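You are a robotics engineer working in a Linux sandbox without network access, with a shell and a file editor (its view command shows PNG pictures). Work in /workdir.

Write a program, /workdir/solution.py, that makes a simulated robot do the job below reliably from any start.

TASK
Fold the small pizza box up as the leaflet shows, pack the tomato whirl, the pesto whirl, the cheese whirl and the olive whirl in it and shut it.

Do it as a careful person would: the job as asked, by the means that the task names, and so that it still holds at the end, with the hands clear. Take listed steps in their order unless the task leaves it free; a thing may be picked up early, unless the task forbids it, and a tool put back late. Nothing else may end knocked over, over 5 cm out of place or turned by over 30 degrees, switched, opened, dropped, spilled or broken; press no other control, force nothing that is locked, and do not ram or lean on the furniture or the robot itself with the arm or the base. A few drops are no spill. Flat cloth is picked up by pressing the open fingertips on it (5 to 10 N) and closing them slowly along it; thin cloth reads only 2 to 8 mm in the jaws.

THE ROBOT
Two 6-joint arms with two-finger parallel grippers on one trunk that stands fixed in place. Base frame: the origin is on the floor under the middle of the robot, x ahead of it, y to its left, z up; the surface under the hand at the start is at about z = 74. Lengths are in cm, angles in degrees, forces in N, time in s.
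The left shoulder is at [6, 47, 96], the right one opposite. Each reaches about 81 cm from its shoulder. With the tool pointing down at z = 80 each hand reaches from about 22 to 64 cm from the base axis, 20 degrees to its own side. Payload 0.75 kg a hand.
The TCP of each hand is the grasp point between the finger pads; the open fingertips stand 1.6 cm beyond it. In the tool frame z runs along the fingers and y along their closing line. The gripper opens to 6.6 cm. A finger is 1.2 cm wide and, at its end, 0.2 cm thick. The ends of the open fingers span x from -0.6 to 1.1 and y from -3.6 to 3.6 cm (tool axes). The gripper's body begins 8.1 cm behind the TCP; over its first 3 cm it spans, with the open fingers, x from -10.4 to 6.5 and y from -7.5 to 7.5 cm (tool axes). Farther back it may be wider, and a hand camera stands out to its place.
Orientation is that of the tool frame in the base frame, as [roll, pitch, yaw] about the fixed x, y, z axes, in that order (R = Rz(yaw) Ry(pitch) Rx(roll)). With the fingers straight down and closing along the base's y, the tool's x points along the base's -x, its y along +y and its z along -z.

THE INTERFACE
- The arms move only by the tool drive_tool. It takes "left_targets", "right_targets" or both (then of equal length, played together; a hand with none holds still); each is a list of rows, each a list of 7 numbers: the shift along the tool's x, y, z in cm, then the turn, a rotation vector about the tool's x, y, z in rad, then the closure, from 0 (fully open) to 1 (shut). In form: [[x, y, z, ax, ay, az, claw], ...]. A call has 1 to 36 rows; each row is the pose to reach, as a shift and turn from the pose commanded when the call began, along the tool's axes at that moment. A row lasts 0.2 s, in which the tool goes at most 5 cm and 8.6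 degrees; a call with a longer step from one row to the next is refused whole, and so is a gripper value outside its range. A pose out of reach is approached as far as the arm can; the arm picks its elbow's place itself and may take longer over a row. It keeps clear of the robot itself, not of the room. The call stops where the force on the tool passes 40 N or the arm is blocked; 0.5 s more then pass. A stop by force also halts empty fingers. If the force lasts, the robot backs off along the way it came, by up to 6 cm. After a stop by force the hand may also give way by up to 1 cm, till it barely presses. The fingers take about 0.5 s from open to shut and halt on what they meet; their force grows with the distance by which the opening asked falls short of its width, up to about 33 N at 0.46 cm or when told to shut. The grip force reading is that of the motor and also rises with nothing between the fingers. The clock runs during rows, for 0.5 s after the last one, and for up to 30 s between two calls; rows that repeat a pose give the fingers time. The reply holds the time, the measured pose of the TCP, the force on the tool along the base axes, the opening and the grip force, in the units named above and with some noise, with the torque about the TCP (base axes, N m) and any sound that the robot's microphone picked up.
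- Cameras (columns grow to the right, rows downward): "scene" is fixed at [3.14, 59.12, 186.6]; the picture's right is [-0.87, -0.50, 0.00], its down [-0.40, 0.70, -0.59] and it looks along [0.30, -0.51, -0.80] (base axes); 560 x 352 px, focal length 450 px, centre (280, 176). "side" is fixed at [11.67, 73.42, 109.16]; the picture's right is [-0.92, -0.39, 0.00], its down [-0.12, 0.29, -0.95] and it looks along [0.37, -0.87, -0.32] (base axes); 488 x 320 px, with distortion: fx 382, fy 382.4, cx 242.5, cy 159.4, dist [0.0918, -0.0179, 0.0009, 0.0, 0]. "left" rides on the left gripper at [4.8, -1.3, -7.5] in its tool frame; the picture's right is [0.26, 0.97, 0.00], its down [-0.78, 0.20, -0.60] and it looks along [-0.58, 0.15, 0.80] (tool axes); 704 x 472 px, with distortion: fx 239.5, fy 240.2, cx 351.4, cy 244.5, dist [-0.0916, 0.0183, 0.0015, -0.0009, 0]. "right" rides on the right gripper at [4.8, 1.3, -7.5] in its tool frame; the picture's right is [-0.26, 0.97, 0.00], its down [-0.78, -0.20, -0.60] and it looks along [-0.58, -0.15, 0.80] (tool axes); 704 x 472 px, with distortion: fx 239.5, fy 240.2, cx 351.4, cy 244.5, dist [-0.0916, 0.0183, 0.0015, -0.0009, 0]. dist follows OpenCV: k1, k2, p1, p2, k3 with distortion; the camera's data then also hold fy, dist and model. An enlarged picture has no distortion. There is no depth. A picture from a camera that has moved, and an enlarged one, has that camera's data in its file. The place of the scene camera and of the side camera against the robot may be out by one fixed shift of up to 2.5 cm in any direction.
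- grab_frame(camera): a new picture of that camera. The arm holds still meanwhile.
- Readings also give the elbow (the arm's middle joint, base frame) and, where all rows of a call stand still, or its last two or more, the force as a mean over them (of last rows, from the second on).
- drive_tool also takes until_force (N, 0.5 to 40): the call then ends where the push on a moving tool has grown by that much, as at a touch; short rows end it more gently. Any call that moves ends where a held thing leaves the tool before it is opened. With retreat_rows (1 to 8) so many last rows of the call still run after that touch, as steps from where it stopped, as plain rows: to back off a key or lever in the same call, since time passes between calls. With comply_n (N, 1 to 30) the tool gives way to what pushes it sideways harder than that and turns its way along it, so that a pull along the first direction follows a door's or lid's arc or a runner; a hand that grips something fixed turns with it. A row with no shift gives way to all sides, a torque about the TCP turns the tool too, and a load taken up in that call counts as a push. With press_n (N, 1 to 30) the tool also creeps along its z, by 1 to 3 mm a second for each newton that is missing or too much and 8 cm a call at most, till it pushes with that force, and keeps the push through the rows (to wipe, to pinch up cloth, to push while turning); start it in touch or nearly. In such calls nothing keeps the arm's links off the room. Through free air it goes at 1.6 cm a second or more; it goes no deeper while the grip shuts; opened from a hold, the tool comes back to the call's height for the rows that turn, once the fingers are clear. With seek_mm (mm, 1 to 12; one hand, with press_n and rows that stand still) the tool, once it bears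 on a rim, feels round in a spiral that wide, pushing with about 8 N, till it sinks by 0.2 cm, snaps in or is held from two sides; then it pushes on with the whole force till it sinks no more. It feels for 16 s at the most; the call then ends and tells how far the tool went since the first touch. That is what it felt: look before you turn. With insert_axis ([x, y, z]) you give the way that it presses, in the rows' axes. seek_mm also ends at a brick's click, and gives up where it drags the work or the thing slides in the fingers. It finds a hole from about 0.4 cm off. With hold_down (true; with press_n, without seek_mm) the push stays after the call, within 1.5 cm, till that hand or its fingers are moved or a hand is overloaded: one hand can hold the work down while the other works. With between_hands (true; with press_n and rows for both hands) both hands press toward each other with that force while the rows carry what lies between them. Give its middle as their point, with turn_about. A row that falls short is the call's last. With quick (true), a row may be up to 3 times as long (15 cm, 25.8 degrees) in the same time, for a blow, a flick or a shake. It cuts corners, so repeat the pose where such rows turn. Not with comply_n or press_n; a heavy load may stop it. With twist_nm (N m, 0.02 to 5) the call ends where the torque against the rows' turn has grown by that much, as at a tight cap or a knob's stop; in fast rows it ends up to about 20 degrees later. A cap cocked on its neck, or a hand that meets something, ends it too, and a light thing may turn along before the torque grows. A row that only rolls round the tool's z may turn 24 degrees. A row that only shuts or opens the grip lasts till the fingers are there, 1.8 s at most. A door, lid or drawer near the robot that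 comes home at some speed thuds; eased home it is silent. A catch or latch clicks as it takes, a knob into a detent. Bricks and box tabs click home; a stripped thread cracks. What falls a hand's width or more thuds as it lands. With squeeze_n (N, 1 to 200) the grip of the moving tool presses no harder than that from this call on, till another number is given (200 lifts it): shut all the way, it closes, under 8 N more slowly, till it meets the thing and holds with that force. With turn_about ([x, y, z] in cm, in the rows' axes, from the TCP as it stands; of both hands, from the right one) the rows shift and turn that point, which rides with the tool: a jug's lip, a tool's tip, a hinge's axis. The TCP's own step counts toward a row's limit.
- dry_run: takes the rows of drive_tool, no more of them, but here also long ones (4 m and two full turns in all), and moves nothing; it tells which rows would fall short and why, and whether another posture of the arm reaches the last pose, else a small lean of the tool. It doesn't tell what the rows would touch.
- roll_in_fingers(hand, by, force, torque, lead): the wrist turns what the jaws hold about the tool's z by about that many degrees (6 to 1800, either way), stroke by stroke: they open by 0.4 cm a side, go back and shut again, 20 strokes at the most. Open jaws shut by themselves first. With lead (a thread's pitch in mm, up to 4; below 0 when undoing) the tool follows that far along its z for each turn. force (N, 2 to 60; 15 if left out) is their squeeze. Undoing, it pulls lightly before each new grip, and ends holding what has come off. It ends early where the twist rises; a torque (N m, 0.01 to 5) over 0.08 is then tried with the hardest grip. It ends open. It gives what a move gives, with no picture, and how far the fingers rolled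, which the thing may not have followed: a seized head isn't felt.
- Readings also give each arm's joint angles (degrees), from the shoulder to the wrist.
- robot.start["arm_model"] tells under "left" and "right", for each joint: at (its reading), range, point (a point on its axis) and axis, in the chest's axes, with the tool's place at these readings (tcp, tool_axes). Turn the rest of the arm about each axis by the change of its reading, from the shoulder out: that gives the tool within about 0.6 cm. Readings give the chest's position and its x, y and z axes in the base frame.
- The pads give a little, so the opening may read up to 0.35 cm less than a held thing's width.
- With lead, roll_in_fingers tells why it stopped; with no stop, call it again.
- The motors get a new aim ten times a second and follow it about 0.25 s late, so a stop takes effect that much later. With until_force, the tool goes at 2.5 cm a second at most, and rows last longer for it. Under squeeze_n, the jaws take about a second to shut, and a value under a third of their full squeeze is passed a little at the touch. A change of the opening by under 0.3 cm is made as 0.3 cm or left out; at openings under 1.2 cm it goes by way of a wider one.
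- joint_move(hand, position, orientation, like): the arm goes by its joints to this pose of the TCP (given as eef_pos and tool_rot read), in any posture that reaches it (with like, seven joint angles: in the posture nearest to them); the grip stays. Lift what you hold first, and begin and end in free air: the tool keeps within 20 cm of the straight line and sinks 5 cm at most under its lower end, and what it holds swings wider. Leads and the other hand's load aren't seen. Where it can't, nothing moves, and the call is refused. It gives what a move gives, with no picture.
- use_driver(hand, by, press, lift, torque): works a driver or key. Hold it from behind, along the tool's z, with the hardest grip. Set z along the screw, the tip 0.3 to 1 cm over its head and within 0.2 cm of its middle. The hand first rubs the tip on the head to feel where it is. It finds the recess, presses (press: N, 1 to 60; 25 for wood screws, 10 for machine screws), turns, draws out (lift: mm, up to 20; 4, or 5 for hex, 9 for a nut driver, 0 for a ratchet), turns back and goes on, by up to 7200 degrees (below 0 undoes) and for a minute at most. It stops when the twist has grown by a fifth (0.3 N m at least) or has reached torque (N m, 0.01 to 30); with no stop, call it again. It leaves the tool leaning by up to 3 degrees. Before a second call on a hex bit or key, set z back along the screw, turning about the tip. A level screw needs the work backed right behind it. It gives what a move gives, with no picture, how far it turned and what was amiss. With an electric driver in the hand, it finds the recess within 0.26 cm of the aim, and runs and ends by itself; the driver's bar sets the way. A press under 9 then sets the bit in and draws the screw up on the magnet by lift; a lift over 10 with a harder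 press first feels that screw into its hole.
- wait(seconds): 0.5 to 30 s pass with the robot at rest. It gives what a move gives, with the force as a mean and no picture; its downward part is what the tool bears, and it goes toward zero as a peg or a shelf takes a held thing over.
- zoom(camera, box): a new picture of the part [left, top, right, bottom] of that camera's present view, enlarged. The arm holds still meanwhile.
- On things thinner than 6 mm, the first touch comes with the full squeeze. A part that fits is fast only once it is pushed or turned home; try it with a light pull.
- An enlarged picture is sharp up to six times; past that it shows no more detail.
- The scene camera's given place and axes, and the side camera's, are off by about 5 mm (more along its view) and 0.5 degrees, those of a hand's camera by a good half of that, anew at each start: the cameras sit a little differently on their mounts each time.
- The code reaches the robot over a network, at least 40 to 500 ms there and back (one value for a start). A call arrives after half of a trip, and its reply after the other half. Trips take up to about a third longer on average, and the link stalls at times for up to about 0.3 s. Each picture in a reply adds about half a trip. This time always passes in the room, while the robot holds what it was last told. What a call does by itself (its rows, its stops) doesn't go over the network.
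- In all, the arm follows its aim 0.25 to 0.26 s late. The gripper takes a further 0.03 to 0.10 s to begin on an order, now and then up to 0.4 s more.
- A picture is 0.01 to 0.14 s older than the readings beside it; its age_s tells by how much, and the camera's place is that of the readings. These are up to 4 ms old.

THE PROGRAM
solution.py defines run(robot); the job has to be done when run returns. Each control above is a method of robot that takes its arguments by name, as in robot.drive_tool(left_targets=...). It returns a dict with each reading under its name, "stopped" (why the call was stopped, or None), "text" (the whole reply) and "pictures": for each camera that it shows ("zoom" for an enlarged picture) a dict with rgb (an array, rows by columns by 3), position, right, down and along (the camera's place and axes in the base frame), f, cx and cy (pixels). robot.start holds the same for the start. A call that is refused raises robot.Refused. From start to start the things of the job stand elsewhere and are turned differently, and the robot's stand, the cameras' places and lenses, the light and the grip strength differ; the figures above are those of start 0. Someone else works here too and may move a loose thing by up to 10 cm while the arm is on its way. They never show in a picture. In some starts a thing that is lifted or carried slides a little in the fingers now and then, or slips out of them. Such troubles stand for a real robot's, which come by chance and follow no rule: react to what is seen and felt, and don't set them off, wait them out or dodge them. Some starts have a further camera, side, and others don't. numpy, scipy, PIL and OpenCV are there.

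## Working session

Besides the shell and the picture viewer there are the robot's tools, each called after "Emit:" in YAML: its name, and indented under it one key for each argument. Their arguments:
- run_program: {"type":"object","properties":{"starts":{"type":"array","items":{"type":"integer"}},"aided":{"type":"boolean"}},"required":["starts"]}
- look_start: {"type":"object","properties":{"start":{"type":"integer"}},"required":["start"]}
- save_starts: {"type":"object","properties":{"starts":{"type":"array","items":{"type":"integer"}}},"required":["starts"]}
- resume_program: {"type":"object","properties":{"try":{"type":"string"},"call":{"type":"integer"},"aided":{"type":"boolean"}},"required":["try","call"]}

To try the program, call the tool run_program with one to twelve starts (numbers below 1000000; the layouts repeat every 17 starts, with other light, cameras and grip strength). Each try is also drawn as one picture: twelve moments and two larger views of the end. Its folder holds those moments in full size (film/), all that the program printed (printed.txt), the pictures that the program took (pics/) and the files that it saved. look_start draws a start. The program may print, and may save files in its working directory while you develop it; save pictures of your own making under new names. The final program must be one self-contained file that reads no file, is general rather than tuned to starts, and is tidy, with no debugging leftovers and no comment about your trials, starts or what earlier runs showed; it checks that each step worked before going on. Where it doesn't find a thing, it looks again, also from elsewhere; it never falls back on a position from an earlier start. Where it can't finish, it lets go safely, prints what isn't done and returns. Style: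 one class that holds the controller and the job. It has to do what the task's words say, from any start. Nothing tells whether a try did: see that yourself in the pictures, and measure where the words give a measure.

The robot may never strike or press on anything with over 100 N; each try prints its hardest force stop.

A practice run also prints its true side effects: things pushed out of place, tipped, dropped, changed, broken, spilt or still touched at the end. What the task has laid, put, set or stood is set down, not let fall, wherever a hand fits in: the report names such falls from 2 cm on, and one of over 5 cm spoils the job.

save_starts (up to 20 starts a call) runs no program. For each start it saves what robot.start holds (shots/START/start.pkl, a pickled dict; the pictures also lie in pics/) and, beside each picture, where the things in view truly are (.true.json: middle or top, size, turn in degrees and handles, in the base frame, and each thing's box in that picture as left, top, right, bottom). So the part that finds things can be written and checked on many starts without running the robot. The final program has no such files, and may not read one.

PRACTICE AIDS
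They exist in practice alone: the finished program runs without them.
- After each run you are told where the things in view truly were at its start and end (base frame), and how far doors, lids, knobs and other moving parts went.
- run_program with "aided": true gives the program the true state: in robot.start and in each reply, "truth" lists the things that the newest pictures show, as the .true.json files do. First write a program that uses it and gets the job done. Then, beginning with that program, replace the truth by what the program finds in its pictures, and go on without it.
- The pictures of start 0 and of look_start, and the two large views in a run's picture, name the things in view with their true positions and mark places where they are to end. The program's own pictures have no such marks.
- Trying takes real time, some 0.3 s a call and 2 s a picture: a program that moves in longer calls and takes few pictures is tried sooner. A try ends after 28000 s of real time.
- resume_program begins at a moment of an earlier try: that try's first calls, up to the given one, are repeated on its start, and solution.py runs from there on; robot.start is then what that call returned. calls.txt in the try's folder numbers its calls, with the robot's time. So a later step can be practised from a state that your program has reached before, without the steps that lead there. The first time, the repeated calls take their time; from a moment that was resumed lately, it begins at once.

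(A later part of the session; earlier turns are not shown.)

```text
truly, parts that move: small pizza box right side turns from 90 (shut) to 0 (open) degrees: -0 at the start, -0 to 137 on the way, 89.6 at the end; small pizza box right back ear turns from 90 (shut) to 0 (open) degrees: 0 at the start, -5 to 172 on the way, 89.5 at the end; small pizza box back wall turns from 90 (shut) to 0 (open) degrees: -0 at the start, -1 to 90.6 on the way, 88.5 at the end; small pizza box right front ear turns from 90 (shut) to 0 (open) degrees: -0 at the start, -5 to 151.1 on the way, 89.6 at the end; small pizza box front wall turns from 90 (shut) to 0 (open) degrees: -0 at the start, -0.1 to 90.5 on the way, 89.5 at the end; small pizza box lid flap turns from 90 (shut) to 0 (open) degrees: 0 at the start, 0 to 122 on the way, 86.2 at the end; small pizza box right lid wing turns from 90 (shut) to 0 (open) degrees: 0 at the start, 0 to 171.4 on the way, 89.2 at the end; small pizza box left side turns from 90 (shut) to 0 (open) degrees: -0 at the start, -0 to 142 on the way, 89.6 at the end
Trying to raise the front wall: the left hand was stopped.
The box is packed and shut.

start 103: the program ran to its end; ended at 1728 s after 861 calls; force stops 1, the hardest at 40 N; side effects: none; picture: runs/096_start103/film.png
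truly, at the start (base frame, cm): small pizza box middle [41.1, 13.0, 74.1], turned 175.0 degrees; tomato whirl middle [48.4, -27.9, 75.5], turned -99.0 degrees; small pizza box inside top [41.0, 12.9, 74.3], turned 175.0 degrees; pesto whirl middle [47.1, -36.4, 75.5], turned -29.0 degrees; cheese whirl middle [56.9, -29.2, 75.5], turned 41.0 degrees; olive whirl middle [55.6, -37.7, 75.5], turned 111.0 degrees; small pizza box lid flap middle [38.5, -19.0, 74.1], turned to 0.0 degrees (shut 90.0, open 0.0); small pizza box right back ear middle [29.5, 2.7, 74.1], turned to 0.0 degrees (shut 90.0, open 0.0); small baking tray middle [52.0, -32.8, 74.5], turned -99.0 degrees; small pizza box right side middle [30.4, 13.9, 74.1], turned to -0.0 degrees (shut 90.0, open 0.0); small pizza box back wall middle [40.2, 1.9, 74.1], turned to -0.0 degrees (shut 90.0, open 0.0); small pizza box right lid wing middle [29.6, -8.4, 74.1], turned to 0.0 degrees (shut 90.0, open 0.0); small pizza box lid middle [39.3, -8.8, 74.1], turned to 0.0 degrees (shut 90.0, open 0.0); small pizza box left lid wing middle [49.0, -9.9, 74.1], turned to 0.0 degrees (shut 90.0, open 0.0); small pizza box right front ear middle [31.3, 25.1, 74.1], turned to -0.0 degrees (shut 90.0, open 0.0); small pizza box left back ear middle [50.8, 1.1, 74.1], turned to 0.0 degrees (shut 90.0, open 0.0)
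truly, at the end (base frame, cm): small pizza box middle [36.0, 7.7, 74.1], turned 180.0 degrees; tomato whirl middle [33.6, 5.8, 75.4], turned -89.0 degrees; small pizza box inside top [36.0, 7.6, 74.3], turned 180.0 degrees; pesto whirl middle [40.1, 5.4, 75.4], turned -29.0 degrees; cheese whirl middle [34.4, 11.4, 75.4], turned 37.0 degrees; olive whirl middle [40.7, 12.1, 75.4], turned 116.0 degrees; small pizza box wall top middle [36.0, 16.1, 79.3], turned to 84.7 degrees (shut 90.0, open 0.0); small pizza box front wall middle [36.0, 16.4, 76.7], turned to 89.5 degrees (shut 90.0, open 0.0); small pizza box right front ear middle [30.8, 16.1, 76.7], turned to 89.6 degrees (shut 90.0, open 0.0); small pizza box inner wall middle [36.0, 15.7, 76.8], turned to 94.4 degrees (shut 90.0, open 0.0); small pizza box lid flap middle [36.0, 15.3, 76.5], turned to 86.1 degrees (shut 90.0, open 0.0); small pizza box left front ear middle [41.2, 16.1, 76.7], turned to 89.6 degrees (shut 90.0, open 0.0); small baking tray middle [52.0, -32.8, 74.5], turned -99.0 degrees; small pizza box lid middle [36.0, 7.1, 78.9], turned to 93.8 degrees (shut 90.0, open 0.0); small pizza box right side middle [27.8, 7.8, 76.7], turned to 89.8 degrees (shut 90.0, open 0.0); small pizza box right lid wing middle [28.3, 7.4, 76.9], turned to 89.9 degrees (shut 90.0, open 0.0)
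truly, parts that move: small pizza box lid flap turns from 90 (shut) to 0 (open) degrees: 0 at the start, 0 to 124.8 on the way, 86.1 at the end; small pizza box right back ear turns from 90 (shut) to 0 (open) degrees: 0 at the start, -12.9 to 172 on the way, 96.3 at the end; small pizza box right side turns from 90 (shut) to 0 (open) degrees: -0 at the start, -0 to 141.1 on the way, 89.8 at the end; small pizza box back wall turns from 90 (shut) to 0 (open) degrees: -0 at the start, -0.9 to 90.7 on the way, 88.5 at the end; small pizza box right lid wing turns from 90 (shut) to 0 (open) degrees: 0 at the start, 0 to 172 on the way, 89.9 at the end; small pizza box lid turns from 90 (shut) to 0 (open) degrees: 0 at the start, -1.1 to 93.8 on the way, 93.8 at the end; small pizza box left lid wing turns from 90 (shut) to 0 (open) degrees: 0 at the start, 0 to 172 on the way, 93.6 at the end; small pizza box right front ear turns from 90 (shut) to 0 (open) degrees: -0 at the start, -12.9 to 147.9 on the way, 89.6 at the end
The box is packed and shut.

start 104: the program ran to its end; ended at 1668 s after 780 calls; force stops 1, the hardest at 40 N; side effects: none; picture: runs/096_start104/film.png
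truly, at the start (base frame, cm): small pizza box middle [53.0, 21.6, 74.1], turned 158.0 degrees; tomato whirl middle [44.3, -30.4, 75.5], turned -121.0 degrees; small pizza box inside top [52.9, 21.5, 74.3], turned 158.0 degrees; pesto whirl middle [39.8, -37.8, 75.5], turned -51.0 degrees; cheese whirl middle [51.6, -34.8, 75.5], turned 19.0 degrees; olive whirl middle [47.2, -42.2, 75.5], turned 89.0 degrees; small pizza box right lid wing middle [35.5, 4.8, 74.1], turned to 0.0 degrees (shut 90.0, open 0.0); small pizza box right back ear middle [38.8, 15.4, 74.1], turned to 0.0 degrees (shut 90.0, open 0.0); small pizza box lid middle [44.6, 1.4, 74.1], turned to 0.0 degrees (shut 90.0, open 0.0); small pizza box lid flap middle [40.7, -8.1, 74.1], turned to 0.0 degrees (shut 90.0, open 0.0); small baking tray middle [45.7, -36.3, 74.5], turned -121.0 degrees; small pizza box back wall middle [48.7, 11.3, 74.1], turned to -0.0 degrees (shut 90.0, open 0.0); small pizza box left lid wing middle [53.4, -2.6, 74.1], turned to 0.0 degrees (shut 90.0, open 0.0); small pizza box right side middle [43.1, 25.7, 74.1], turned to -0.0 degrees (shut 90.0, open 0.0); small pizza box left back ear middle [58.6, 7.2, 74.1], turned to 0.0 degrees (shut 90.0, open 0.0)
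truly, at the end (base frame, cm): small pizza box middle [38.8, 8.8, 74.1], turned -180.0 degrees; tomato whirl middle [37.0, 6.2, 75.4], turned -84.0 degrees; small pizza box inside top [38.8, 8.6, 74.3], turned -180.0 degrees; pesto whirl middle [43.0, 6.1, 75.4], turned -52.0 degrees; cheese whirl middle [36.7, 12.3, 75.4], turned 21.0 degrees; olive whirl middle [43.2, 12.5, 75.4], turned 82.0 degrees; small pizza box wall top middle [38.8, 17.1, 79.3], turned to 85.5 degrees (shut 90.0, open 0.0); small pizza box right front ear middle [33.5, 17.1, 76.7], turned to 89.6 degrees (shut 90.0, open 0.0); small pizza box front wall middle [38.8, 17.5, 76.7], turned to 89.5 degrees (shut 90.0, open 0.0); small pizza box inner wall middle [38.8, 16.7, 76.8], turned to 93.6 degrees (shut 90.0, open 0.0); small pizza box lid flap middle [38.8, 16.3, 76.5], turned to 85.4 degrees (shut 90.0, open 0.0); small baking tray middle [45.8, -36.3, 74.5], turned -121.0 degrees; small pizza box left front ear middle [44.0, 17.1, 76.7], turned to 89.6 degrees (shut 90.0, open 0.0); small pizza box lid middle [38.8, 8.1, 78.9], turned to 94.4 degrees (shut 90.0, open 0.0); small pizza box right side middle [30.6, 8.8, 76.7], turned to 89.6 degrees (shut 90.0, open 0.0); small pizza box right lid wing middle [31.1, 8.3, 76.9], turned to 89.6 degrees (shut 90.0, open 0.0)
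truly, parts that move: small pizza box right lid wing turns from 90 (shut) to 0 (open) degrees: 0 at the start, 0 to 167.2 on the way, 89.6 at the end; small pizza box right back ear turns from 90 (shut) to 0 (open) degrees: 0 at the start, -9.7 to 172 on the way, 89.5 at the end; small pizza box lid turns from 90 (shut) to 0 (open) degrees: 0 at the start, -1 to 94.4 on the way, 94.4 at the end; small pizza box lid flap turns from 90 (shut) to 0 (open) degrees: 0 at the start, 0 to 123 on the way, 85.4 at the end; small pizza box back wall turns from 90 (shut) to 0 (open) degrees: -0 at the start, -0.8 to 90.6 on the way, 87.9 at the end; small pizza box left lid wing turns from 90 (shut) to 0 (open) degrees: 0 at the start, 0 to 171 on the way, 89.7 at the end; small pizza box right side turns from 90 (shut) to 0 (open) degrees: -0 at the start, -0 to 139.6 on the way, 89.6 at the end; small pizza box left back ear turns from 90 (shut) to 0 (open) degrees: 0 at the start, -13.8 to 172 on the way, 89.5 at the end
The box is packed and shut.

start 105: the program ran to its end; ended at 1316 s after 700 calls; force stops 3, the hardest at 40 N; side effects: none; picture: runs/096_start105/film.png
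truly, at the start (base frame, cm): small pizza box middle [38.6, 13.1, 74.1], turned -157.0 degrees; tomato whirl middle [44.8, -29.1, 75.5], turned -89.0 degrees; small pizza box inside top [38.6, 12.9, 74.3], turned -157.0 degrees; pesto whirl middle [44.9, -37.7, 75.5], turned -19.0 degrees; cheese whirl middle [53.4, -29.0, 75.5], turned 51.0 degrees; olive whirl middle [53.5, -37.6, 75.5], turned 121.0 degrees; small baking tray middle [49.2, -33.4, 74.5], turned -89.0 degrees; small pizza box right side middle [28.7, 8.9, 74.1], turned to 0.0 degrees (shut 90.0, open 0.0); small pizza box right back ear middle [33.0, -1.4, 74.1], turned to 0.0 degrees (shut 90.0, open 0.0); small pizza box back wall middle [42.9, 2.7, 74.1], turned to -0.0 degrees (shut 90.0, open 0.0); small pizza box right front ear middle [24.3, 19.3, 74.1], turned to -0.0 degrees (shut 90.0, open 0.0); small pizza box lid flap middle [51.0, -16.6, 74.1], turned to 0.0 degrees (shut 90.0, open 0.0); small pizza box front wall middle [34.2, 23.4, 74.1], turned to -0.0 degrees (shut 90.0, open 0.0); small pizza box left side middle [48.4, 17.2, 74.1], turned to -0.0 degrees (shut 90.0, open 0.0); small pizza box right lid wing middle [38.2, -11.2, 74.1], turned to 0.0 degrees (shut 90.0, open 0.0); small pizza box left back ear middle [52.7, 6.9, 74.1], turned to 0.0 degrees (shut 90.0, open 0.0)
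truly, at the end (base frame, cm): small pizza box middle [35.7, 9.0, 74.1], turned 178.0 degrees; tomato whirl middle [33.6, 6.8, 75.4], turned -88.0 degrees; small pizza box inside top [35.7, 8.8, 74.3], turned 178.0 degrees; pesto whirl middle [39.9, 6.5, 75.4], turned -20.0 degrees; cheese whirl middle [34.0, 13.1, 75.4], turned 42.0 degrees; olive whirl middle [40.6, 13.2, 75.4], turned 122.0 degrees; small pizza box wall top middle [36.1, 17.3, 79.3], turned to 85.2 degrees (shut 90.0, open 0.0); small pizza box front wall middle [36.1, 17.6, 76.7], turned to 89.5 degrees (shut 90.0, open 0.0); small pizza box right front ear middle [30.8, 17.5, 76.7], turned to 89.6 degrees (shut 90.0, open 0.0); small pizza box inner wall middle [36.1, 16.9, 76.8], turned to 93.9 degrees (shut 90.0, open 0.0); small pizza box lid flap middle [36.0, 16.5, 76.5], turned to 85.6 degrees (shut 90.0, open 0.0); small pizza box left front ear middle [41.3, 17.1, 76.7], turned to 89.6 degrees (shut 90.0, open 0.0); small baking tray middle [49.2, -33.4, 74.5], turned -89.0 degrees; small pizza box lid middle [35.7, 8.3, 78.9], turned to 94.2 degrees (shut 90.0, open 0.0); small pizza box right side middle [27.6, 9.3, 76.7], turned to 89.7 degrees (shut 90.0, open 0.0); small pizza box right lid wing middle [28.0, 8.9, 77.0], turned to 88.8 degrees (shut 90.0, open 0.0)
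truly, parts that move: small pizza box right side turns from 90 (shut) to 0 (open) degrees: 0 at the start, 0 to 140 on the way, 89.7 at the end; small pizza box right back ear turns from 90 (shut) to 0 (open) degrees: 0 at the start, -11.2 to 172 on the way, 91.9 at the end; small pizza box back wall turns from 90 (shut) to 0 (open) degrees: -0 at the start, -0.6 to 90.6 on the way, 87.9 at the end; small pizza box right front ear turns from 90 (shut) to 0 (open) degrees: -0 at the start, -10.9 to 147.9 on the way, 89.6 at the end; small pizza box lid flap turns from 90 (shut) to 0 (open) degrees: 0 at the start, 0 to 120.4 on the way, 85.6 at the end; small pizza box front wall turns from 90 (shut) to 0 (open) degrees: -0 at the start, -0.1 to 90.5 on the way, 89.5 at the end; small pizza box left side turns from 90 (shut) to 0 (open) degrees: -0 at the start, -0 to 139.9 on the way, 89.7 at the end; small pizza box right lid wing turns from 90 (shut) to 0 (open) degrees: 0 at the start, 0 to 171.5 on the way, 88.8 at the end
The box is packed and shut.

start 106: the program ran to its end; ended at 1690 s after 938 calls; force stops 2, the hardest at 40 N; side effects: none; picture: runs/096_start106/film.png
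truly, at the start (base frame, cm): small pizza box middle [46.3, 12.1, 74.1], turned -178.0 degrees; tomato whirl middle [33.9, -38.1, 75.5], turned -92.0 degrees; small pizza box inside top [46.3, 12.0, 74.3], turned -178.0 degrees; pesto whirl middle [33.6, -46.7, 75.5], turned -22.0 degrees; cheese whirl middle [42.5, -38.4, 75.5], turned 48.0 degrees; olive whirl middle [42.2, -47.0, 75.5], turned 118.0 degrees; small pizza box right back ear middle [35.9, 0.6, 74.1], turned to 0.0 degrees (shut 90.0, open 0.0); small pizza box right lid wing middle [37.3, -10.4, 74.1], turned to 0.0 degrees (shut 90.0, open 0.0); small pizza box right side middle [35.6, 11.8, 74.1], turned to -0.0 degrees (shut 90.0, open 0.0); small baking tray middle [38.1, -42.5, 74.5], turned -92.0 degrees; small pizza box back wall middle [46.6, 0.9, 74.1], turned to -0.0 degrees (shut 90.0, open 0.0); small pizza box lid middle [47.0, -9.8, 74.1], turned to 0.0 degrees (shut 90.0, open 0.0); small pizza box right front ear middle [35.2, 23.0, 74.1], turned to -0.0 degrees (shut 90.0, open 0.0); small pizza box lid flap middle [47.3, -20.0, 74.1], turned to 0.0 degrees (shut 90.0, open 0.0); small pizza box left back ear middle [57.3, 1.3, 74.1], turned to 0.0 degrees (shut 90.0, open 0.0); small pizza box left lid wing middle [56.6, -9.8, 74.1], turned to 0.0 degrees (shut 90.0, open 0.0)
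truly, at the end (base frame, cm): small pizza box middle [34.0, 6.2, 74.1], turned -180.0 degrees; tomato whirl middle [31.8, 3.7, 75.4], turned -93.0 degrees; small pizza box inside top [34.0, 6.0, 74.3], turned -180.0 degrees; pesto whirl middle [38.1, 3.5, 75.4], turned -23.0 degrees; cheese whirl middle [31.9, 9.6, 75.4], turned 50.0 degrees; olive whirl middle [38.6, 10.4, 75.4], turned 116.0 degrees; small pizza box wall top middle [34.0, 14.6, 79.3], turned to 85.8 degrees (shut 90.0, open 0.0); small pizza box front wall middle [34.0, 14.9, 76.7], turned to 89.5 degrees (shut 90.0, open 0.0); small baking tray middle [38.1, -42.5, 74.5], turned -92.0 degrees; small pizza box inner wall middle [34.0, 14.2, 76.8], turned to 93.4 degrees (shut 90.0, open 0.0); small pizza box right front ear middle [28.7, 14.5, 76.7], turned to 89.6 degrees (shut 90.0, open 0.0); small pizza box left front ear middle [39.2, 14.6, 76.7], turned to 89.6 degrees (shut 90.0, open 0.0); small pizza box lid flap middle [34.0, 13.7, 76.5], turned to 85.5 degrees (shut 90.0, open 0.0); small pizza box back wall middle [34.1, -2.5, 76.7], turned to 88.0 degrees (shut 90.0, open 0.0); small pizza box right back ear middle [28.8, -2.2, 76.7], turned to 89.5 degrees (shut 90.0, open 0.0); small pizza box left back ear middle [39.4, -2.1, 76.7], turned to 89.6 degrees (shut 90.0, open 0.0)
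truly, parts that move: small pizza box right back ear turns from 90 (shut) to 0 (open) degrees: 0 at the start, -7.4 to 172 on the way, 89.5 at the end; small pizza box right lid wing turns from 90 (shut) to 0 (open) degrees: 0 at the start, 0 to 172 on the way, 90.2 at the end; small pizza box right side turns from 90 (shut) to 0 (open) degrees: -0 at the start, -0 to 138.4 on the way, 89.6 at the end; small pizza box back wall turns from 90 (shut) to 0 (open) degrees: -0 at the start, -1.2 to 90.5 on the way, 88 at the end; small pizza box lid turns from 90 (shut) to 0 (open) degrees: 0 at the start, -0.1 to 94.3 on the way, 94.3 at the end; small pizza box right front ear turns from 90 (shut) to 0 (open) degrees: -0 at the start, -7.4 to 145.3 on the way, 89.6 at the end; small pizza box lid flap turns from 90 (shut) to 0 (open) degrees: 0 at the start, 0 to 120.7 on the way, 85.5 at the end; small pizza box left back ear turns from 90 (shut) to 0 (open) degrees: 0 at the start, -3.8 to 172 on the way, 89.6 at the end
Trying to fold in the front ears: the left hand was stopped.
The box is packed and shut.

start 107: the program ran to its end; ended at 1637 s after 898 calls; force stops 0; side effects: none; picture: runs/096_start107/film.png
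truly, at the start (base frame, cm): small pizza box middle [44.0, 12.7, 74.1], turned 172.0 degrees; tomato whirl middle [37.1, -33.6, 75.5], turned -115.0 degrees; small pizza box inside top [44.0, 12.5, 74.3], turned 172.0 degrees; pesto whirl middle [33.4, -41.4, 75.5], turned -45.0 degrees; cheese whirl middle [44.9, -37.2, 75.5], turned 25.0 degrees; olive whirl middle [41.2, -45.0, 75.5], turned 95.0 degrees; small pizza box right back ear middle [31.9, 3.1, 74.1], turned to 0.0 degrees (shut 90.0, open 0.0); small pizza box right lid wing middle [31.3, -8.0, 74.1], turned to 0.0 degrees (shut 90.0, open 0.0); small pizza box back wall middle [42.4, 1.6, 74.1], turned to -0.0 degrees (shut 90.0, open 0.0); small pizza box lid middle [40.9, -9.0, 74.1], turned to 0.0 degrees (shut 90.0, open 0.0); small pizza box right side middle [33.4, 14.2, 74.1], turned to -0.0 degrees (shut 90.0, open 0.0); small pizza box lid flap middle [39.4, -19.2, 74.1], turned to 0.0 degrees (shut 90.0, open 0.0); small pizza box left lid wing middle [50.4, -10.7, 74.1], turned to 0.0 degrees (shut 90.0, open 0.0); small pizza box left back ear middle [53.0, 0.1, 74.1], turned to 0.0 degrees (shut 90.0, open 0.0); small baking tray middle [39.2, -39.3, 74.5], turned -115.0 degrees; small pizza box right front ear middle [35.1, 25.3, 74.1], turned to -0.0 degrees (shut 90.0, open 0.0)
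truly, at the end (base frame, cm): small pizza box middle [35.6, 6.2, 74.1], turned -178.0 degrees; tomato whirl middle [33.5, 3.8, 75.4], turned -79.0 degrees; small pizza box inside top [35.6, 6.0, 74.3], turned -178.0 degrees; pesto whirl middle [39.8, 3.9, 75.4], turned -61.0 degrees; cheese whirl middle [33.5, 10.0, 75.4], turned 26.0 degrees; olive whirl middle [39.9, 10.3, 75.4], turned 93.0 degrees; small pizza box wall top middle [35.4, 14.5, 79.3], turned to 87.0 degrees (shut 90.0, open 0.0); small baking tray middle [39.2, -39.3, 74.5], turned -115.0 degrees; small pizza box front wall middle [35.3, 14.9, 76.7], turned to 89.4 degrees (shut 90.0, open 0.0); small pizza box inner wall middle [35.4, 14.1, 76.8], turned to 92.2 degrees (shut 90.0, open 0.0); small pizza box left front ear middle [40.6, 14.7, 76.7], turned to 89.6 degrees (shut 90.0, open 0.0); small pizza box right front ear middle [30.1, 14.4, 76.7], turned to 89.6 degrees (shut 90.0, open 0.0); small pizza box lid flap middle [35.4, 13.7, 76.5], turned to 85.9 degrees (shut 90.0, open 0.0); small pizza box back wall middle [35.8, -2.6, 76.7], turned to 88.3 degrees (shut 90.0, open 0.0); small pizza box right back ear middle [30.5, -2.3, 76.7], turned to 89.8 degrees (shut 90.0, open 0.0); small pizza box lid middle [35.6, 5.5, 78.9], turned to 94.0 degrees (shut 90.0, open 0.0)
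truly, parts that move: small pizza box right back ear turns from 90 (shut) to 0 (open) degrees: 0 at the start, -8.7 to 172 on the way, 89.8 at the end; small pizza box right lid wing turns from 90 (shut) to 0 (open) degrees: 0 at the start, 0 to 171 on the way, 88.2 at the end; small pizza box back wall turns from 90 (shut) to 0 (open) degrees: -0 at the start, -0.9 to 90.7 on the way, 88.3 at the end; small pizza box lid turns from 90 (shut) to 0 (open) degrees: 0 at the start, -1.1 to 94 on the way, 94 at the end; small pizza box right side turns from 90 (shut) to 0 (open) degrees: -0 at the start, -0 to 138.7 on the way, 89.6 at the end; small pizza box lid flap turns from 90 (shut) to 0 (open) degrees: 0 at the start, 0 to 115.8 on the way, 85.9 at the end; small pizza box left lid wing turns from 90 (shut) to 0 (open) degrees: 0 at the start, 0 to 172 on the way, 89.6 at the end; small pizza box left back ear turns from 90 (shut) to 0 (open) degrees: 0 at the start, -20 to 172 on the way, 89.8 at the end
The box is packed and shut.

start 108: the program ran to its end; ended at 1455 s after 825 calls; force stops 7, the hardest at 40 N; side effects: none; picture: runs/096_start108/film.png
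truly, at the start (base frame, cm): small pizza box middle [41.1, 9.7, 74.1], turned 151.0 degrees; tomato whirl middle [28.7, -32.3, 75.5], turned -98.0 degrees; small pizza box inside top [41.1, 9.5, 74.3], turned 151.0 degrees; pesto whirl middle [27.5, -40.8, 75.5], turned -28.0 degrees; cheese whirl middle [37.2, -33.5, 75.5], turned 42.0 degrees; olive whirl middle [36.0, -42.0, 75.5], turned 112.0 degrees; small pizza box lid middle [30.5, -9.5, 74.1], turned to 0.0 degrees (shut 90.0, open 0.0); small pizza box right lid wing middle [21.9, -5.1, 74.1], turned to 0.0 degrees (shut 90.0, open 0.0); small pizza box back wall middle [35.7, -0.1, 74.1], turned to -0.0 degrees (shut 90.0, open 0.0); small pizza box right back ear middle [26.4, 5.1, 74.1], turned to 0.0 degrees (shut 90.0, open 0.0); small pizza box left lid wing middle [38.8, -14.5, 74.1], turned to 0.0 degrees (shut 90.0, open 0.0); small pizza box lid flap middle [25.5, -18.4, 74.1], turned to 0.0 degrees (shut 90.0, open 0.0); small pizza box left back ear middle [45.1, -5.3, 74.1], turned to 0.0 degrees (shut 90.0, open 0.0); small pizza box right side middle [31.8, 14.9, 74.1], turned to -0.0 degrees (shut 90.0, open 0.0); small baking tray middle [32.4, -37.2, 74.5], turned -98.0 degrees; small pizza box left side middle [50.5, 4.5, 74.1], turned to -0.0 degrees (shut 90.0, open 0.0)
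truly, at the end (base frame, cm): small pizza box middle [35.4, 6.8, 74.1], turned -179.0 degrees; tomato whirl middle [33.3, 4.6, 75.4], turned -53.0 degrees; small pizza box inside top [35.4, 6.6, 74.3], turned -179.0 degrees; pesto whirl middle [39.8, 4.7, 75.4], turned -29.0 degrees; cheese whirl middle [33.2, 11.2, 75.4], turned 65.0 degrees; olive whirl middle [40.4, 11.6, 75.4], turned 116.0 degrees; small baking tray middle [32.4, -37.2, 74.5], turned -98.0 degrees; small pizza box wall top middle [35.2, 15.2, 79.3], turned to 86.8 degrees (shut 90.0, open 0.0); small pizza box front wall middle [35.2, 15.5, 76.7], turned to 89.4 degrees (shut 90.0, open 0.0); small pizza box inner wall middle [35.2, 14.8, 76.8], turned to 92.4 degrees (shut 90.0, open 0.0); small pizza box right front ear middle [30.0, 15.0, 76.7], turned to 89.6 degrees (shut 90.0, open 0.0); small pizza box left front ear middle [40.5, 15.3, 76.7], turned to 89.6 degrees (shut 90.0, open 0.0); small pizza box lid flap middle [35.3, 14.4, 76.5], turned to 86.4 degrees (shut 90.0, open 0.0); small pizza box back wall middle [35.6, -1.9, 76.7], turned to 88.7 degrees (shut 90.0, open 0.0); small pizza box right back ear middle [30.3, -1.6, 76.7], turned to 89.5 degrees (shut 90.0, open 0.0); small pizza box left back ear middle [40.9, -1.4, 76.7], turned to 89.6 degrees (shut 90.0, open 0.0)
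truly, parts that move: small pizza box lid turns from 90 (shut) to 0 (open) degrees: 0 at the start, -1.2 to 93.6 on the way, 93.6 at the end; small pizza box right lid wing turns from 90 (shut) to 0 (open) degrees: 0 at the start, 0 to 164 on the way, 88 at the end; small pizza box back wall turns from 90 (shut) to 0 (open) degrees: -0 at the start, -0.5 to 90.6 on the way, 88.7 at the end; small pizza box right back ear turns from 90 (shut) to 0 (open) degrees: 0 at the start, -10 to 172 on the way, 89.5 at the end; small pizza box left lid wing turns from 90 (shut) to 0 (open) degrees: 0 at the start, 0 to 171.5 on the way, 89 at the end; small pizza box lid flap turns from 90 (shut) to 0 (open) degrees: 0 at the start, 0 to 125.3 on the way, 86.4 at the end; small pizza box left back ear turns from 90 (shut) to 0 (open) degrees: 0 at the start, -14.9 to 172 on the way, 89.6 at the end; small pizza box right side turns from 90 (shut) to 0 (open) degrees: -0 at the start, -0 to 140.5 on the way, 89.5 at the end
The box is packed and shut.

start 109: the program ran to its end; ended at 1411 s after 731 calls; force stops 0; side effects: none; picture: runs/096_start109/film.png
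truly, at the start (base frame, cm): small pizza box middle [41.1, 7.8, 74.1], turned -177.0 degrees; tomato whirl middle [35.7, -35.6, 75.5], turned -81.0 degrees; small pizza box inside top [41.1, 7.7, 74.3], turned -177.0 degrees; pesto whirl middle [37.1, -44.1, 75.5], turned -11.0 degrees; cheese whirl middle [44.2, -34.2, 75.5], turned 59.0 degrees; olive whirl middle [45.6, -42.7, 75.5], turned 129.0 degrees; small pizza box right back ear middle [31.0, -3.9, 74.1], turned to 0.0 degrees (shut 90.0, open 0.0); small pizza box right side middle [30.4, 7.3, 74.1], turned to -0.0 degrees (shut 90.0, open 0.0); small pizza box back wall middle [41.7, -3.4, 74.1], turned to -0.0 degrees (shut 90.0, open 0.0); small pizza box right lid wing middle [32.6, -14.9, 74.1], turned to 0.0 degrees (shut 90.0, open 0.0); small pizza box right front ear middle [29.8, 18.5, 74.1], turned to -0.0 degrees (shut 90.0, open 0.0); small pizza box lid middle [42.2, -14.1, 74.1], turned to 0.0 degrees (shut 90.0, open 0.0); small pizza box front wall middle [40.5, 19.0, 74.1], turned to -0.0 degrees (shut 90.0, open 0.0); small pizza box left back ear middle [52.4, -2.8, 74.1], turned to 0.0 degrees (shut 90.0, open 0.0); small pizza box left side middle [51.8, 8.4, 74.1], turned to -0.0 degrees (shut 90.0, open 0.0); small pizza box wall top middle [40.4, 21.9, 74.1], turned to -0.0 degrees (shut 90.0, open 0.0)
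truly, at the end (base frame, cm): small pizza box middle [35.2, 6.0, 74.1], turned -180.0 degrees; tomato whirl middle [33.1, 3.5, 75.4], turned -59.0 degrees; small pizza box inside top [35.2, 5.8, 74.3], turned -180.0 degrees; pesto whirl middle [39.1, 3.4, 75.4], turned -17.0 degrees; cheese whirl middle [33.3, 9.6, 75.4], turned 69.0 degrees; olive whirl middle [39.9, 10.2, 75.4], turned 157.0 degrees; small pizza box wall top middle [35.1, 14.3, 79.3], turned to 86.4 degrees (shut 90.0, open 0.0); small baking tray middle [42.1, -39.9, 74.5], turned -80.0 degrees; small pizza box front wall middle [35.1, 14.6, 76.7], turned to 89.5 degrees (shut 90.0, open 0.0); small pizza box inner wall middle [35.1, 13.9, 76.8], turned to 92.8 degrees (shut 90.0, open 0.0); small pizza box left front ear middle [40.4, 14.3, 76.7], turned to 89.6 degrees (shut 90.0, open 0.0); small pizza box lid flap middle [35.1, 13.5, 76.5], turned to 85.1 degrees (shut 90.0, open 0.0); small pizza box back wall middle [35.2, -2.8, 76.7], turned to 87.7 degrees (shut 90.0, open 0.0); small pizza box right back ear middle [29.9, -2.4, 76.7], turned to 89.7 degrees (shut 90.0, open 0.0); small pizza box left back ear middle [40.5, -2.4, 76.7], turned to 89.7 degrees (shut 90.0, open 0.0); small pizza box lid middle [35.2, 5.3, 78.9], turned to 94.6 degrees (shut 90.0, open 0.0)
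truly, parts that move: small pizza box right back ear turns from 90 (shut) to 0 (open) degrees: 0 at the start, -5.1 to 172 on the way, 89.7 at the end; small pizza box right side turns from 90 (shut) to 0 (open) degrees: -0 at the start, -0 to 136.9 on the way, 89.6 at the end; small pizza box back wall turns from 90 (shut) to 0 (open) degrees: -0 at the start, -0.7 to 90.6 on the way, 87.7 at the end; small pizza box right lid wing turns from 90 (shut) to 0 (open) degrees: 0 at the start, 0 to 172 on the way, 89 at the end; small pizza box right front ear turns from 90 (shut) to 0 (open) degrees: -0 at the start, -5.2 to 150.7 on the way, 89.6 at the end; small pizza box lid turns from 90 (shut) to 0 (open) degrees: 0 at the start, -1.2 to 94.6 on the way, 94.6 at the end; small pizza box front wall turns from 90 (shut) to 0 (open) degrees: -0 at the start, -0 to 90.5 on the way, 89.5 at the end; small pizza box left back ear turns from 90 (shut) to 0 (open) degrees: 0 at the start, -16.5 to 172 on the way, 89.7 at the end
The box is packed and shut.

start 110: the program ran to its end; ended at 353 s after 211 calls; force stops 1, the hardest at 40 N; side effects: none; picture: runs/096_start110/film.png
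truly, at the start (base frame, cm): small pizza box middle [43.1, 11.3, 74.1], turned 174.0 degrees; tomato whirl middle [32.3, -39.1, 75.5], turned -85.0 degrees; small pizza box inside top [43.1, 11.1, 74.3], turned 174.0 degrees; pesto whirl middle [33.0, -47.6, 75.5], turned -15.0 degrees; cheese whirl middle [40.8, -38.3, 75.5], turned 55.0 degrees; olive whirl middle [41.5, -46.9, 75.5], turned 125.0 degrees; small pizza box right back ear middle [31.2, 1.4, 74.1], turned to 0.0 degrees (shut 90.0, open 0.0); small pizza box right lid wing middle [31.0, -9.8, 74.1], turned to 0.0 degrees (shut 90.0, open 0.0); small pizza box back wall middle [41.9, 0.1, 74.1], turned to -0.0 degrees (shut 90.0, open 0.0); small pizza box right side middle [32.5, 12.5, 74.1], turned to -0.0 degrees (shut 90.0, open 0.0); small pizza box lid middle [40.7, -10.5, 74.1], turned to 0.0 degrees (shut 90.0, open 0.0); small pizza box lid flap middle [39.6, -20.7, 74.1], turned to 0.0 degrees (shut 90.0, open 0.0); small baking tray middle [36.9, -43.0, 74.5], turned -85.0 degrees; small pizza box left back ear middle [52.5, -1.0, 74.1], turned to 0.0 degrees (shut 90.0, open 0.0); small pizza box left lid wing middle [50.3, -11.9, 74.1], turned to 0.0 degrees (shut 90.0, open 0.0); small pizza box right front ear middle [33.7, 23.7, 74.1], turned to -0.0 degrees (shut 90.0, open 0.0)
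truly, at the end (base frame, cm): small pizza box middle [30.9, 17.4, 74.1], turned -170.0 degrees; tomato whirl middle [32.3, -39.1, 75.5], turned -85.0 degrees; small pizza box inside top [30.9, 17.2, 74.3], turned -170.0 degrees; pesto whirl middle [33.0, -47.6, 75.5], turned -15.0 degrees; cheese whirl middle [40.8, -38.3, 75.5], turned 55.0 degrees; olive whirl middle [41.5, -46.9, 75.5], turned 125.0 degrees; small pizza box left front ear middle [39.4, 30.3, 74.9], turned to 0.3 degrees (shut 90.0, open 0.0); small pizza box inner wall middle [28.0, 34.1, 74.2], turned to -0.0 degrees (shut 90.0, open 0.0); small pizza box wall top middle [28.5, 31.3, 74.2], turned to -0.1 degrees (shut 90.0, open 0.0); small pizza box front wall middle [29.0, 28.5, 74.2], turned to 0.1 degrees (shut 90.0, open 0.0); small pizza box right front ear middle [20.2, 26.9, 76.6], turned to -0.2 degrees (shut 90.0, open 0.0); small pizza box lid flap middle [36.4, -14.3, 74.1], turned to 0.0 degrees (shut 90.0, open 0.0); small pizza box left side middle [41.4, 19.2, 74.9], turned to 16.7 degrees (shut 90.0, open 0.0); small baking tray middle [36.9, -43.0, 74.5], turned -85.0 degrees; small pizza box right side middle [22.2, 15.9, 76.6], turned to 73.7 degrees (shut 90.0, open 0.0); small pizza box right lid wing middle [25.2, -6.2, 74.2], turned to 0.3 degrees (shut 90.0, open 0.0)
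truly, parts that move: small pizza box right back ear turns from 90 (shut) to 0 (open) degrees: 0 at the start, -6.8 to 0.1 on the way, -0.2 at the end; small pizza box right lid wing turns from 90 (shut) to 0 (open) degrees: 0 at the start, 0 to 0.3 on the way, 0.3 at the end; small pizza box back wall turns from 90 (shut) to 0 (open) degrees: -0 at the start, -0.6 to 0.1 on the way, 0 at the end; small pizza box right side turns from 90 (shut) to 0 (open) degrees: -0 at the start, -0 to 137.9 on the way, 73.7 at the end; small pizza box lid turns from 90 (shut) to 0 (open) degrees: 0 at the start, 0 to 0 on the way, 0 at the end; small pizza box lid flap turns from 90 (shut) to 0 (open) degrees: 0 at the start, 0 to 0 on the way, 0 at the end; small pizza box left back ear turns from 90 (shut) to 0 (open) degrees: 0 at the start, 0 to 0.5 on the way, 0.4 at the end; small pizza box left lid wing turns from 90 (shut) to 0 (open) degrees: 0 at the start, 0 to 0 on the way, 0 at the end
Trying to fold up the sides: the left hand was stopped.
Trying to fold up the sides: the left hand was stopped.
Trying to fold up the sides: the left hand was stopped.
Trying to fold up the sides: the left hand was stopped.
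Not done: fold up the sides; fold in the front ears; raise the front wall; fold in the back ears; roll the front wall in; square the back ears; fold the wings; fold the flap; raise the back wall; pack the whirls; shut the lid.

start 111: the program ran to its end; ended at 1448 s after 744 calls; force stops 1, the hardest at 40 N; side effects: wj whirl0 broken; picture: runs/096_start111/film.png
truly, at the start (base frame, cm): small pizza box middle [44.3, 6.6, 74.1], turned -179.0 degrees; tomato whirl middle [32.5, -37.8, 75.5], turned -96.0 degrees; small pizza box inside top [44.3, 6.4, 74.3], turned -179.0 degrees; pesto whirl middle [31.6, -46.3, 75.5], turned -26.0 degrees; cheese whirl middle [41.1, -38.7, 75.5], turned 44.0 degrees; olive whirl middle [40.2, -47.2, 75.5], turned 114.0 degrees; small pizza box right back ear middle [33.8, -4.8, 74.1], turned to 0.0 degrees (shut 90.0, open 0.0); small pizza box right side middle [33.5, 6.4, 74.1], turned to -0.0 degrees (shut 90.0, open 0.0); small pizza box right lid wing middle [35.0, -15.9, 74.1], turned to 0.0 degrees (shut 90.0, open 0.0); small pizza box back wall middle [44.5, -4.6, 74.1], turned to -0.0 degrees (shut 90.0, open 0.0); small pizza box lid middle [44.7, -15.3, 74.1], turned to 0.0 degrees (shut 90.0, open 0.0); small pizza box right front ear middle [33.3, 17.6, 74.1], turned to -0.0 degrees (shut 90.0, open 0.0); small baking tray middle [36.3, -42.5, 74.5], turned -96.0 degrees; small pizza box left back ear middle [55.2, -4.4, 74.1], turned to 0.0 degrees (shut 90.0, open 0.0); small pizza box front wall middle [44.0, 17.8, 74.1], turned to -0.0 degrees (shut 90.0, open 0.0); small pizza box lid flap middle [44.9, -25.6, 74.1], turned to 0.0 degrees (shut 90.0, open 0.0)
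truly, at the end (base frame, cm): small pizza box middle [35.5, 5.9, 74.1], turned 179.0 degrees; tomato whirl middle [33.7, 3.9, 75.1], turned -64.0 degrees; small pizza box inside top [35.5, 5.7, 74.3], turned 179.0 degrees; pesto whirl middle [39.9, 3.5, 75.4], turned -27.0 degrees; cheese whirl middle [33.7, 9.9, 75.4], turned 45.0 degrees; olive whirl middle [40.3, 10.5, 75.4], turned 115.0 degrees; small pizza box wall top middle [35.6, 14.2, 79.3], turned to 84.7 degrees (shut 90.0, open 0.0); small baking tray middle [36.3, -42.5, 74.5], turned -96.0 degrees; small pizza box front wall middle [35.6, 14.6, 76.7], turned to 89.5 degrees (shut 90.0, open 0.0); small pizza box inner wall middle [35.6, 13.9, 76.8], turned to 94.5 degrees (shut 90.0, open 0.0); small pizza box right front ear middle [30.3, 14.3, 76.7], turned to 89.6 degrees (shut 90.0, open 0.0); small pizza box left front ear middle [40.8, 14.2, 76.7], turned to 89.6 degrees (shut 90.0, open 0.0); small pizza box lid flap middle [35.6, 13.4, 76.5], turned to 86.0 degrees (shut 90.0, open 0.0); small pizza box back wall middle [35.4, -2.8, 76.7], turned to 88.4 degrees (shut 90.0, open 0.0); small pizza box right back ear middle [30.1, -2.4, 76.7], turned to 89.5 degrees (shut 90.0, open 0.0); small pizza box left back ear middle [40.7, -2.5, 76.7], turned to 89.5 degrees (shut 90.0, open 0.0)
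truly, parts that move: small pizza box right back ear turns from 90 (shut) to 0 (open) degrees: 0 at the start, -5.4 to 172 on the way, 89.5 at the end; small pizza box right side turns from 90 (shut) to 0 (open) degrees: -0 at the start, -0 to 137.6 on the way, 89.6 at the end; small pizza box right lid wing turns from 90 (shut) to 0 (open) degrees: 0 at the start, 0 to 172 on the way, 89 at the end; small pizza box back wall turns from 90 (shut) to 0 (open) degrees: -0 at the start, -0.6 to 90.6 on the way, 88.4 at the end; small pizza box lid turns from 90 (shut) to 0 (open) degrees: 0 at the start, -0.2 to 93.9 on the way, 93.9 at the end; small pizza box right front ear turns from 90 (shut) to 0 (open) degrees: -0 at the start, -5.4 to 149.5 on the way, 89.6 at the end; small pizza box left back ear turns from 90 (shut) to 0 (open) degrees: 0 at the start, -12.2 to 172 on the way, 89.5 at the end; small pizza box front wall turns from 90 (shut) to 0 (open) degrees: -0 at the start, -0 to 90.5 on the way, 89.5 at the end
The box is packed and shut.
```

```bash
cd /workdir; cp solution.py old/sol_096.py; ls runs/096_start110 runs/096_start110/film; ls runs/096_start110/pics | tr '\n' ' '; cat mont.py; tail -5 runs/096_start110/calls.txt
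```

```text
runs/096_start110:
calls.txt
film
film.png
pics
printed.txt
solution.py

runs/096_start110/film:
00_0s.png
01_25s.png
02_43s.png
03_71s.png
04_89s.png
05_115s.png
06_136s.png
07_170s.png
08_204s.png
09_252s.png
10_298s.png
11_353s.png
000_left.json 000_left.png 000_right.json 000_right.png 000_scene.json 000_scene.png 000_side.json 000_side.png 001_left.json 001_left.png 003_right.json 003_right.png 005_left.json 005_left.png 009_left.json 009_left.png 017_left.json 017_left.png 024_left.json 024_left.png 026_left.json 026_left.png 044_left.json 044_left.png 057_left.json 057_left.png 073_left.json 073_left.png 089_left.json 089_left.png 091_left.json 091_left.png 105_left.json 105_left.png 107_left.json 107_left.png 115_left.json 115_left.png 118_left.json 118_left.png 133_left.json 133_left.png 135_left.json 135_left.png 150_left.json 150_left.png 152_left.json 152_left.png 154_left.json 154_left.png 168_left.json 168_left.png 170_left.json 170_left.png 183_left.json 183_left.png 185_left.json 185_left.png 188_left.json 188_left.png 200_left.json 200_left.png 202_left.json 202_left.png 204_left.json 204_left.png 217_left.json 217_left.png 219_left.json 219_left.png 224_left.json 224_left.png 228_left.json 228_left.png 233_left.json 233_left.png 236_left.json 236_left.png 242_left.json 242_left.png 245_left.json 245_left.png import sys,cv2,glob,numpy as np
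d=sorted(glob.glob('/workdir/runs/*'))[-1] if sys.argv[1]=='-' else sorted(glob.glob("/workdir/runs/"+sys.argv[1]+"*"))[0]
fs=[f for p in sys.argv[4:] for f in sorted(glob.glob(d+'/'+p))]
n=int(sys.argv[2]);w=int(sys.argv[3]);h=int(w*.65);ims=[]
for f in fs:
    im=cv2.resize(cv2.imread(f),(w,h),interpolation=cv2.INTER_AREA); cv2.putText(im,f.split('/')[-1][:-4],(4,14),0,.5,(0,255,255),1); ims.append(im)
ims+=[ims[0]*0]*(-len(ims)%n)
cv2.imwrite('/workdir/pics/m.png',np.vstack([np.hstack(ims[i:i+n]) for i in range(0,len(ims),n)])); print(d,len(fs))
207 344.4 s drive_tool
208 344.6 s grab_frame
209 346.0 s drive_tool
210 349.5 s drive_tool
211 352.5 s drive_tool
```

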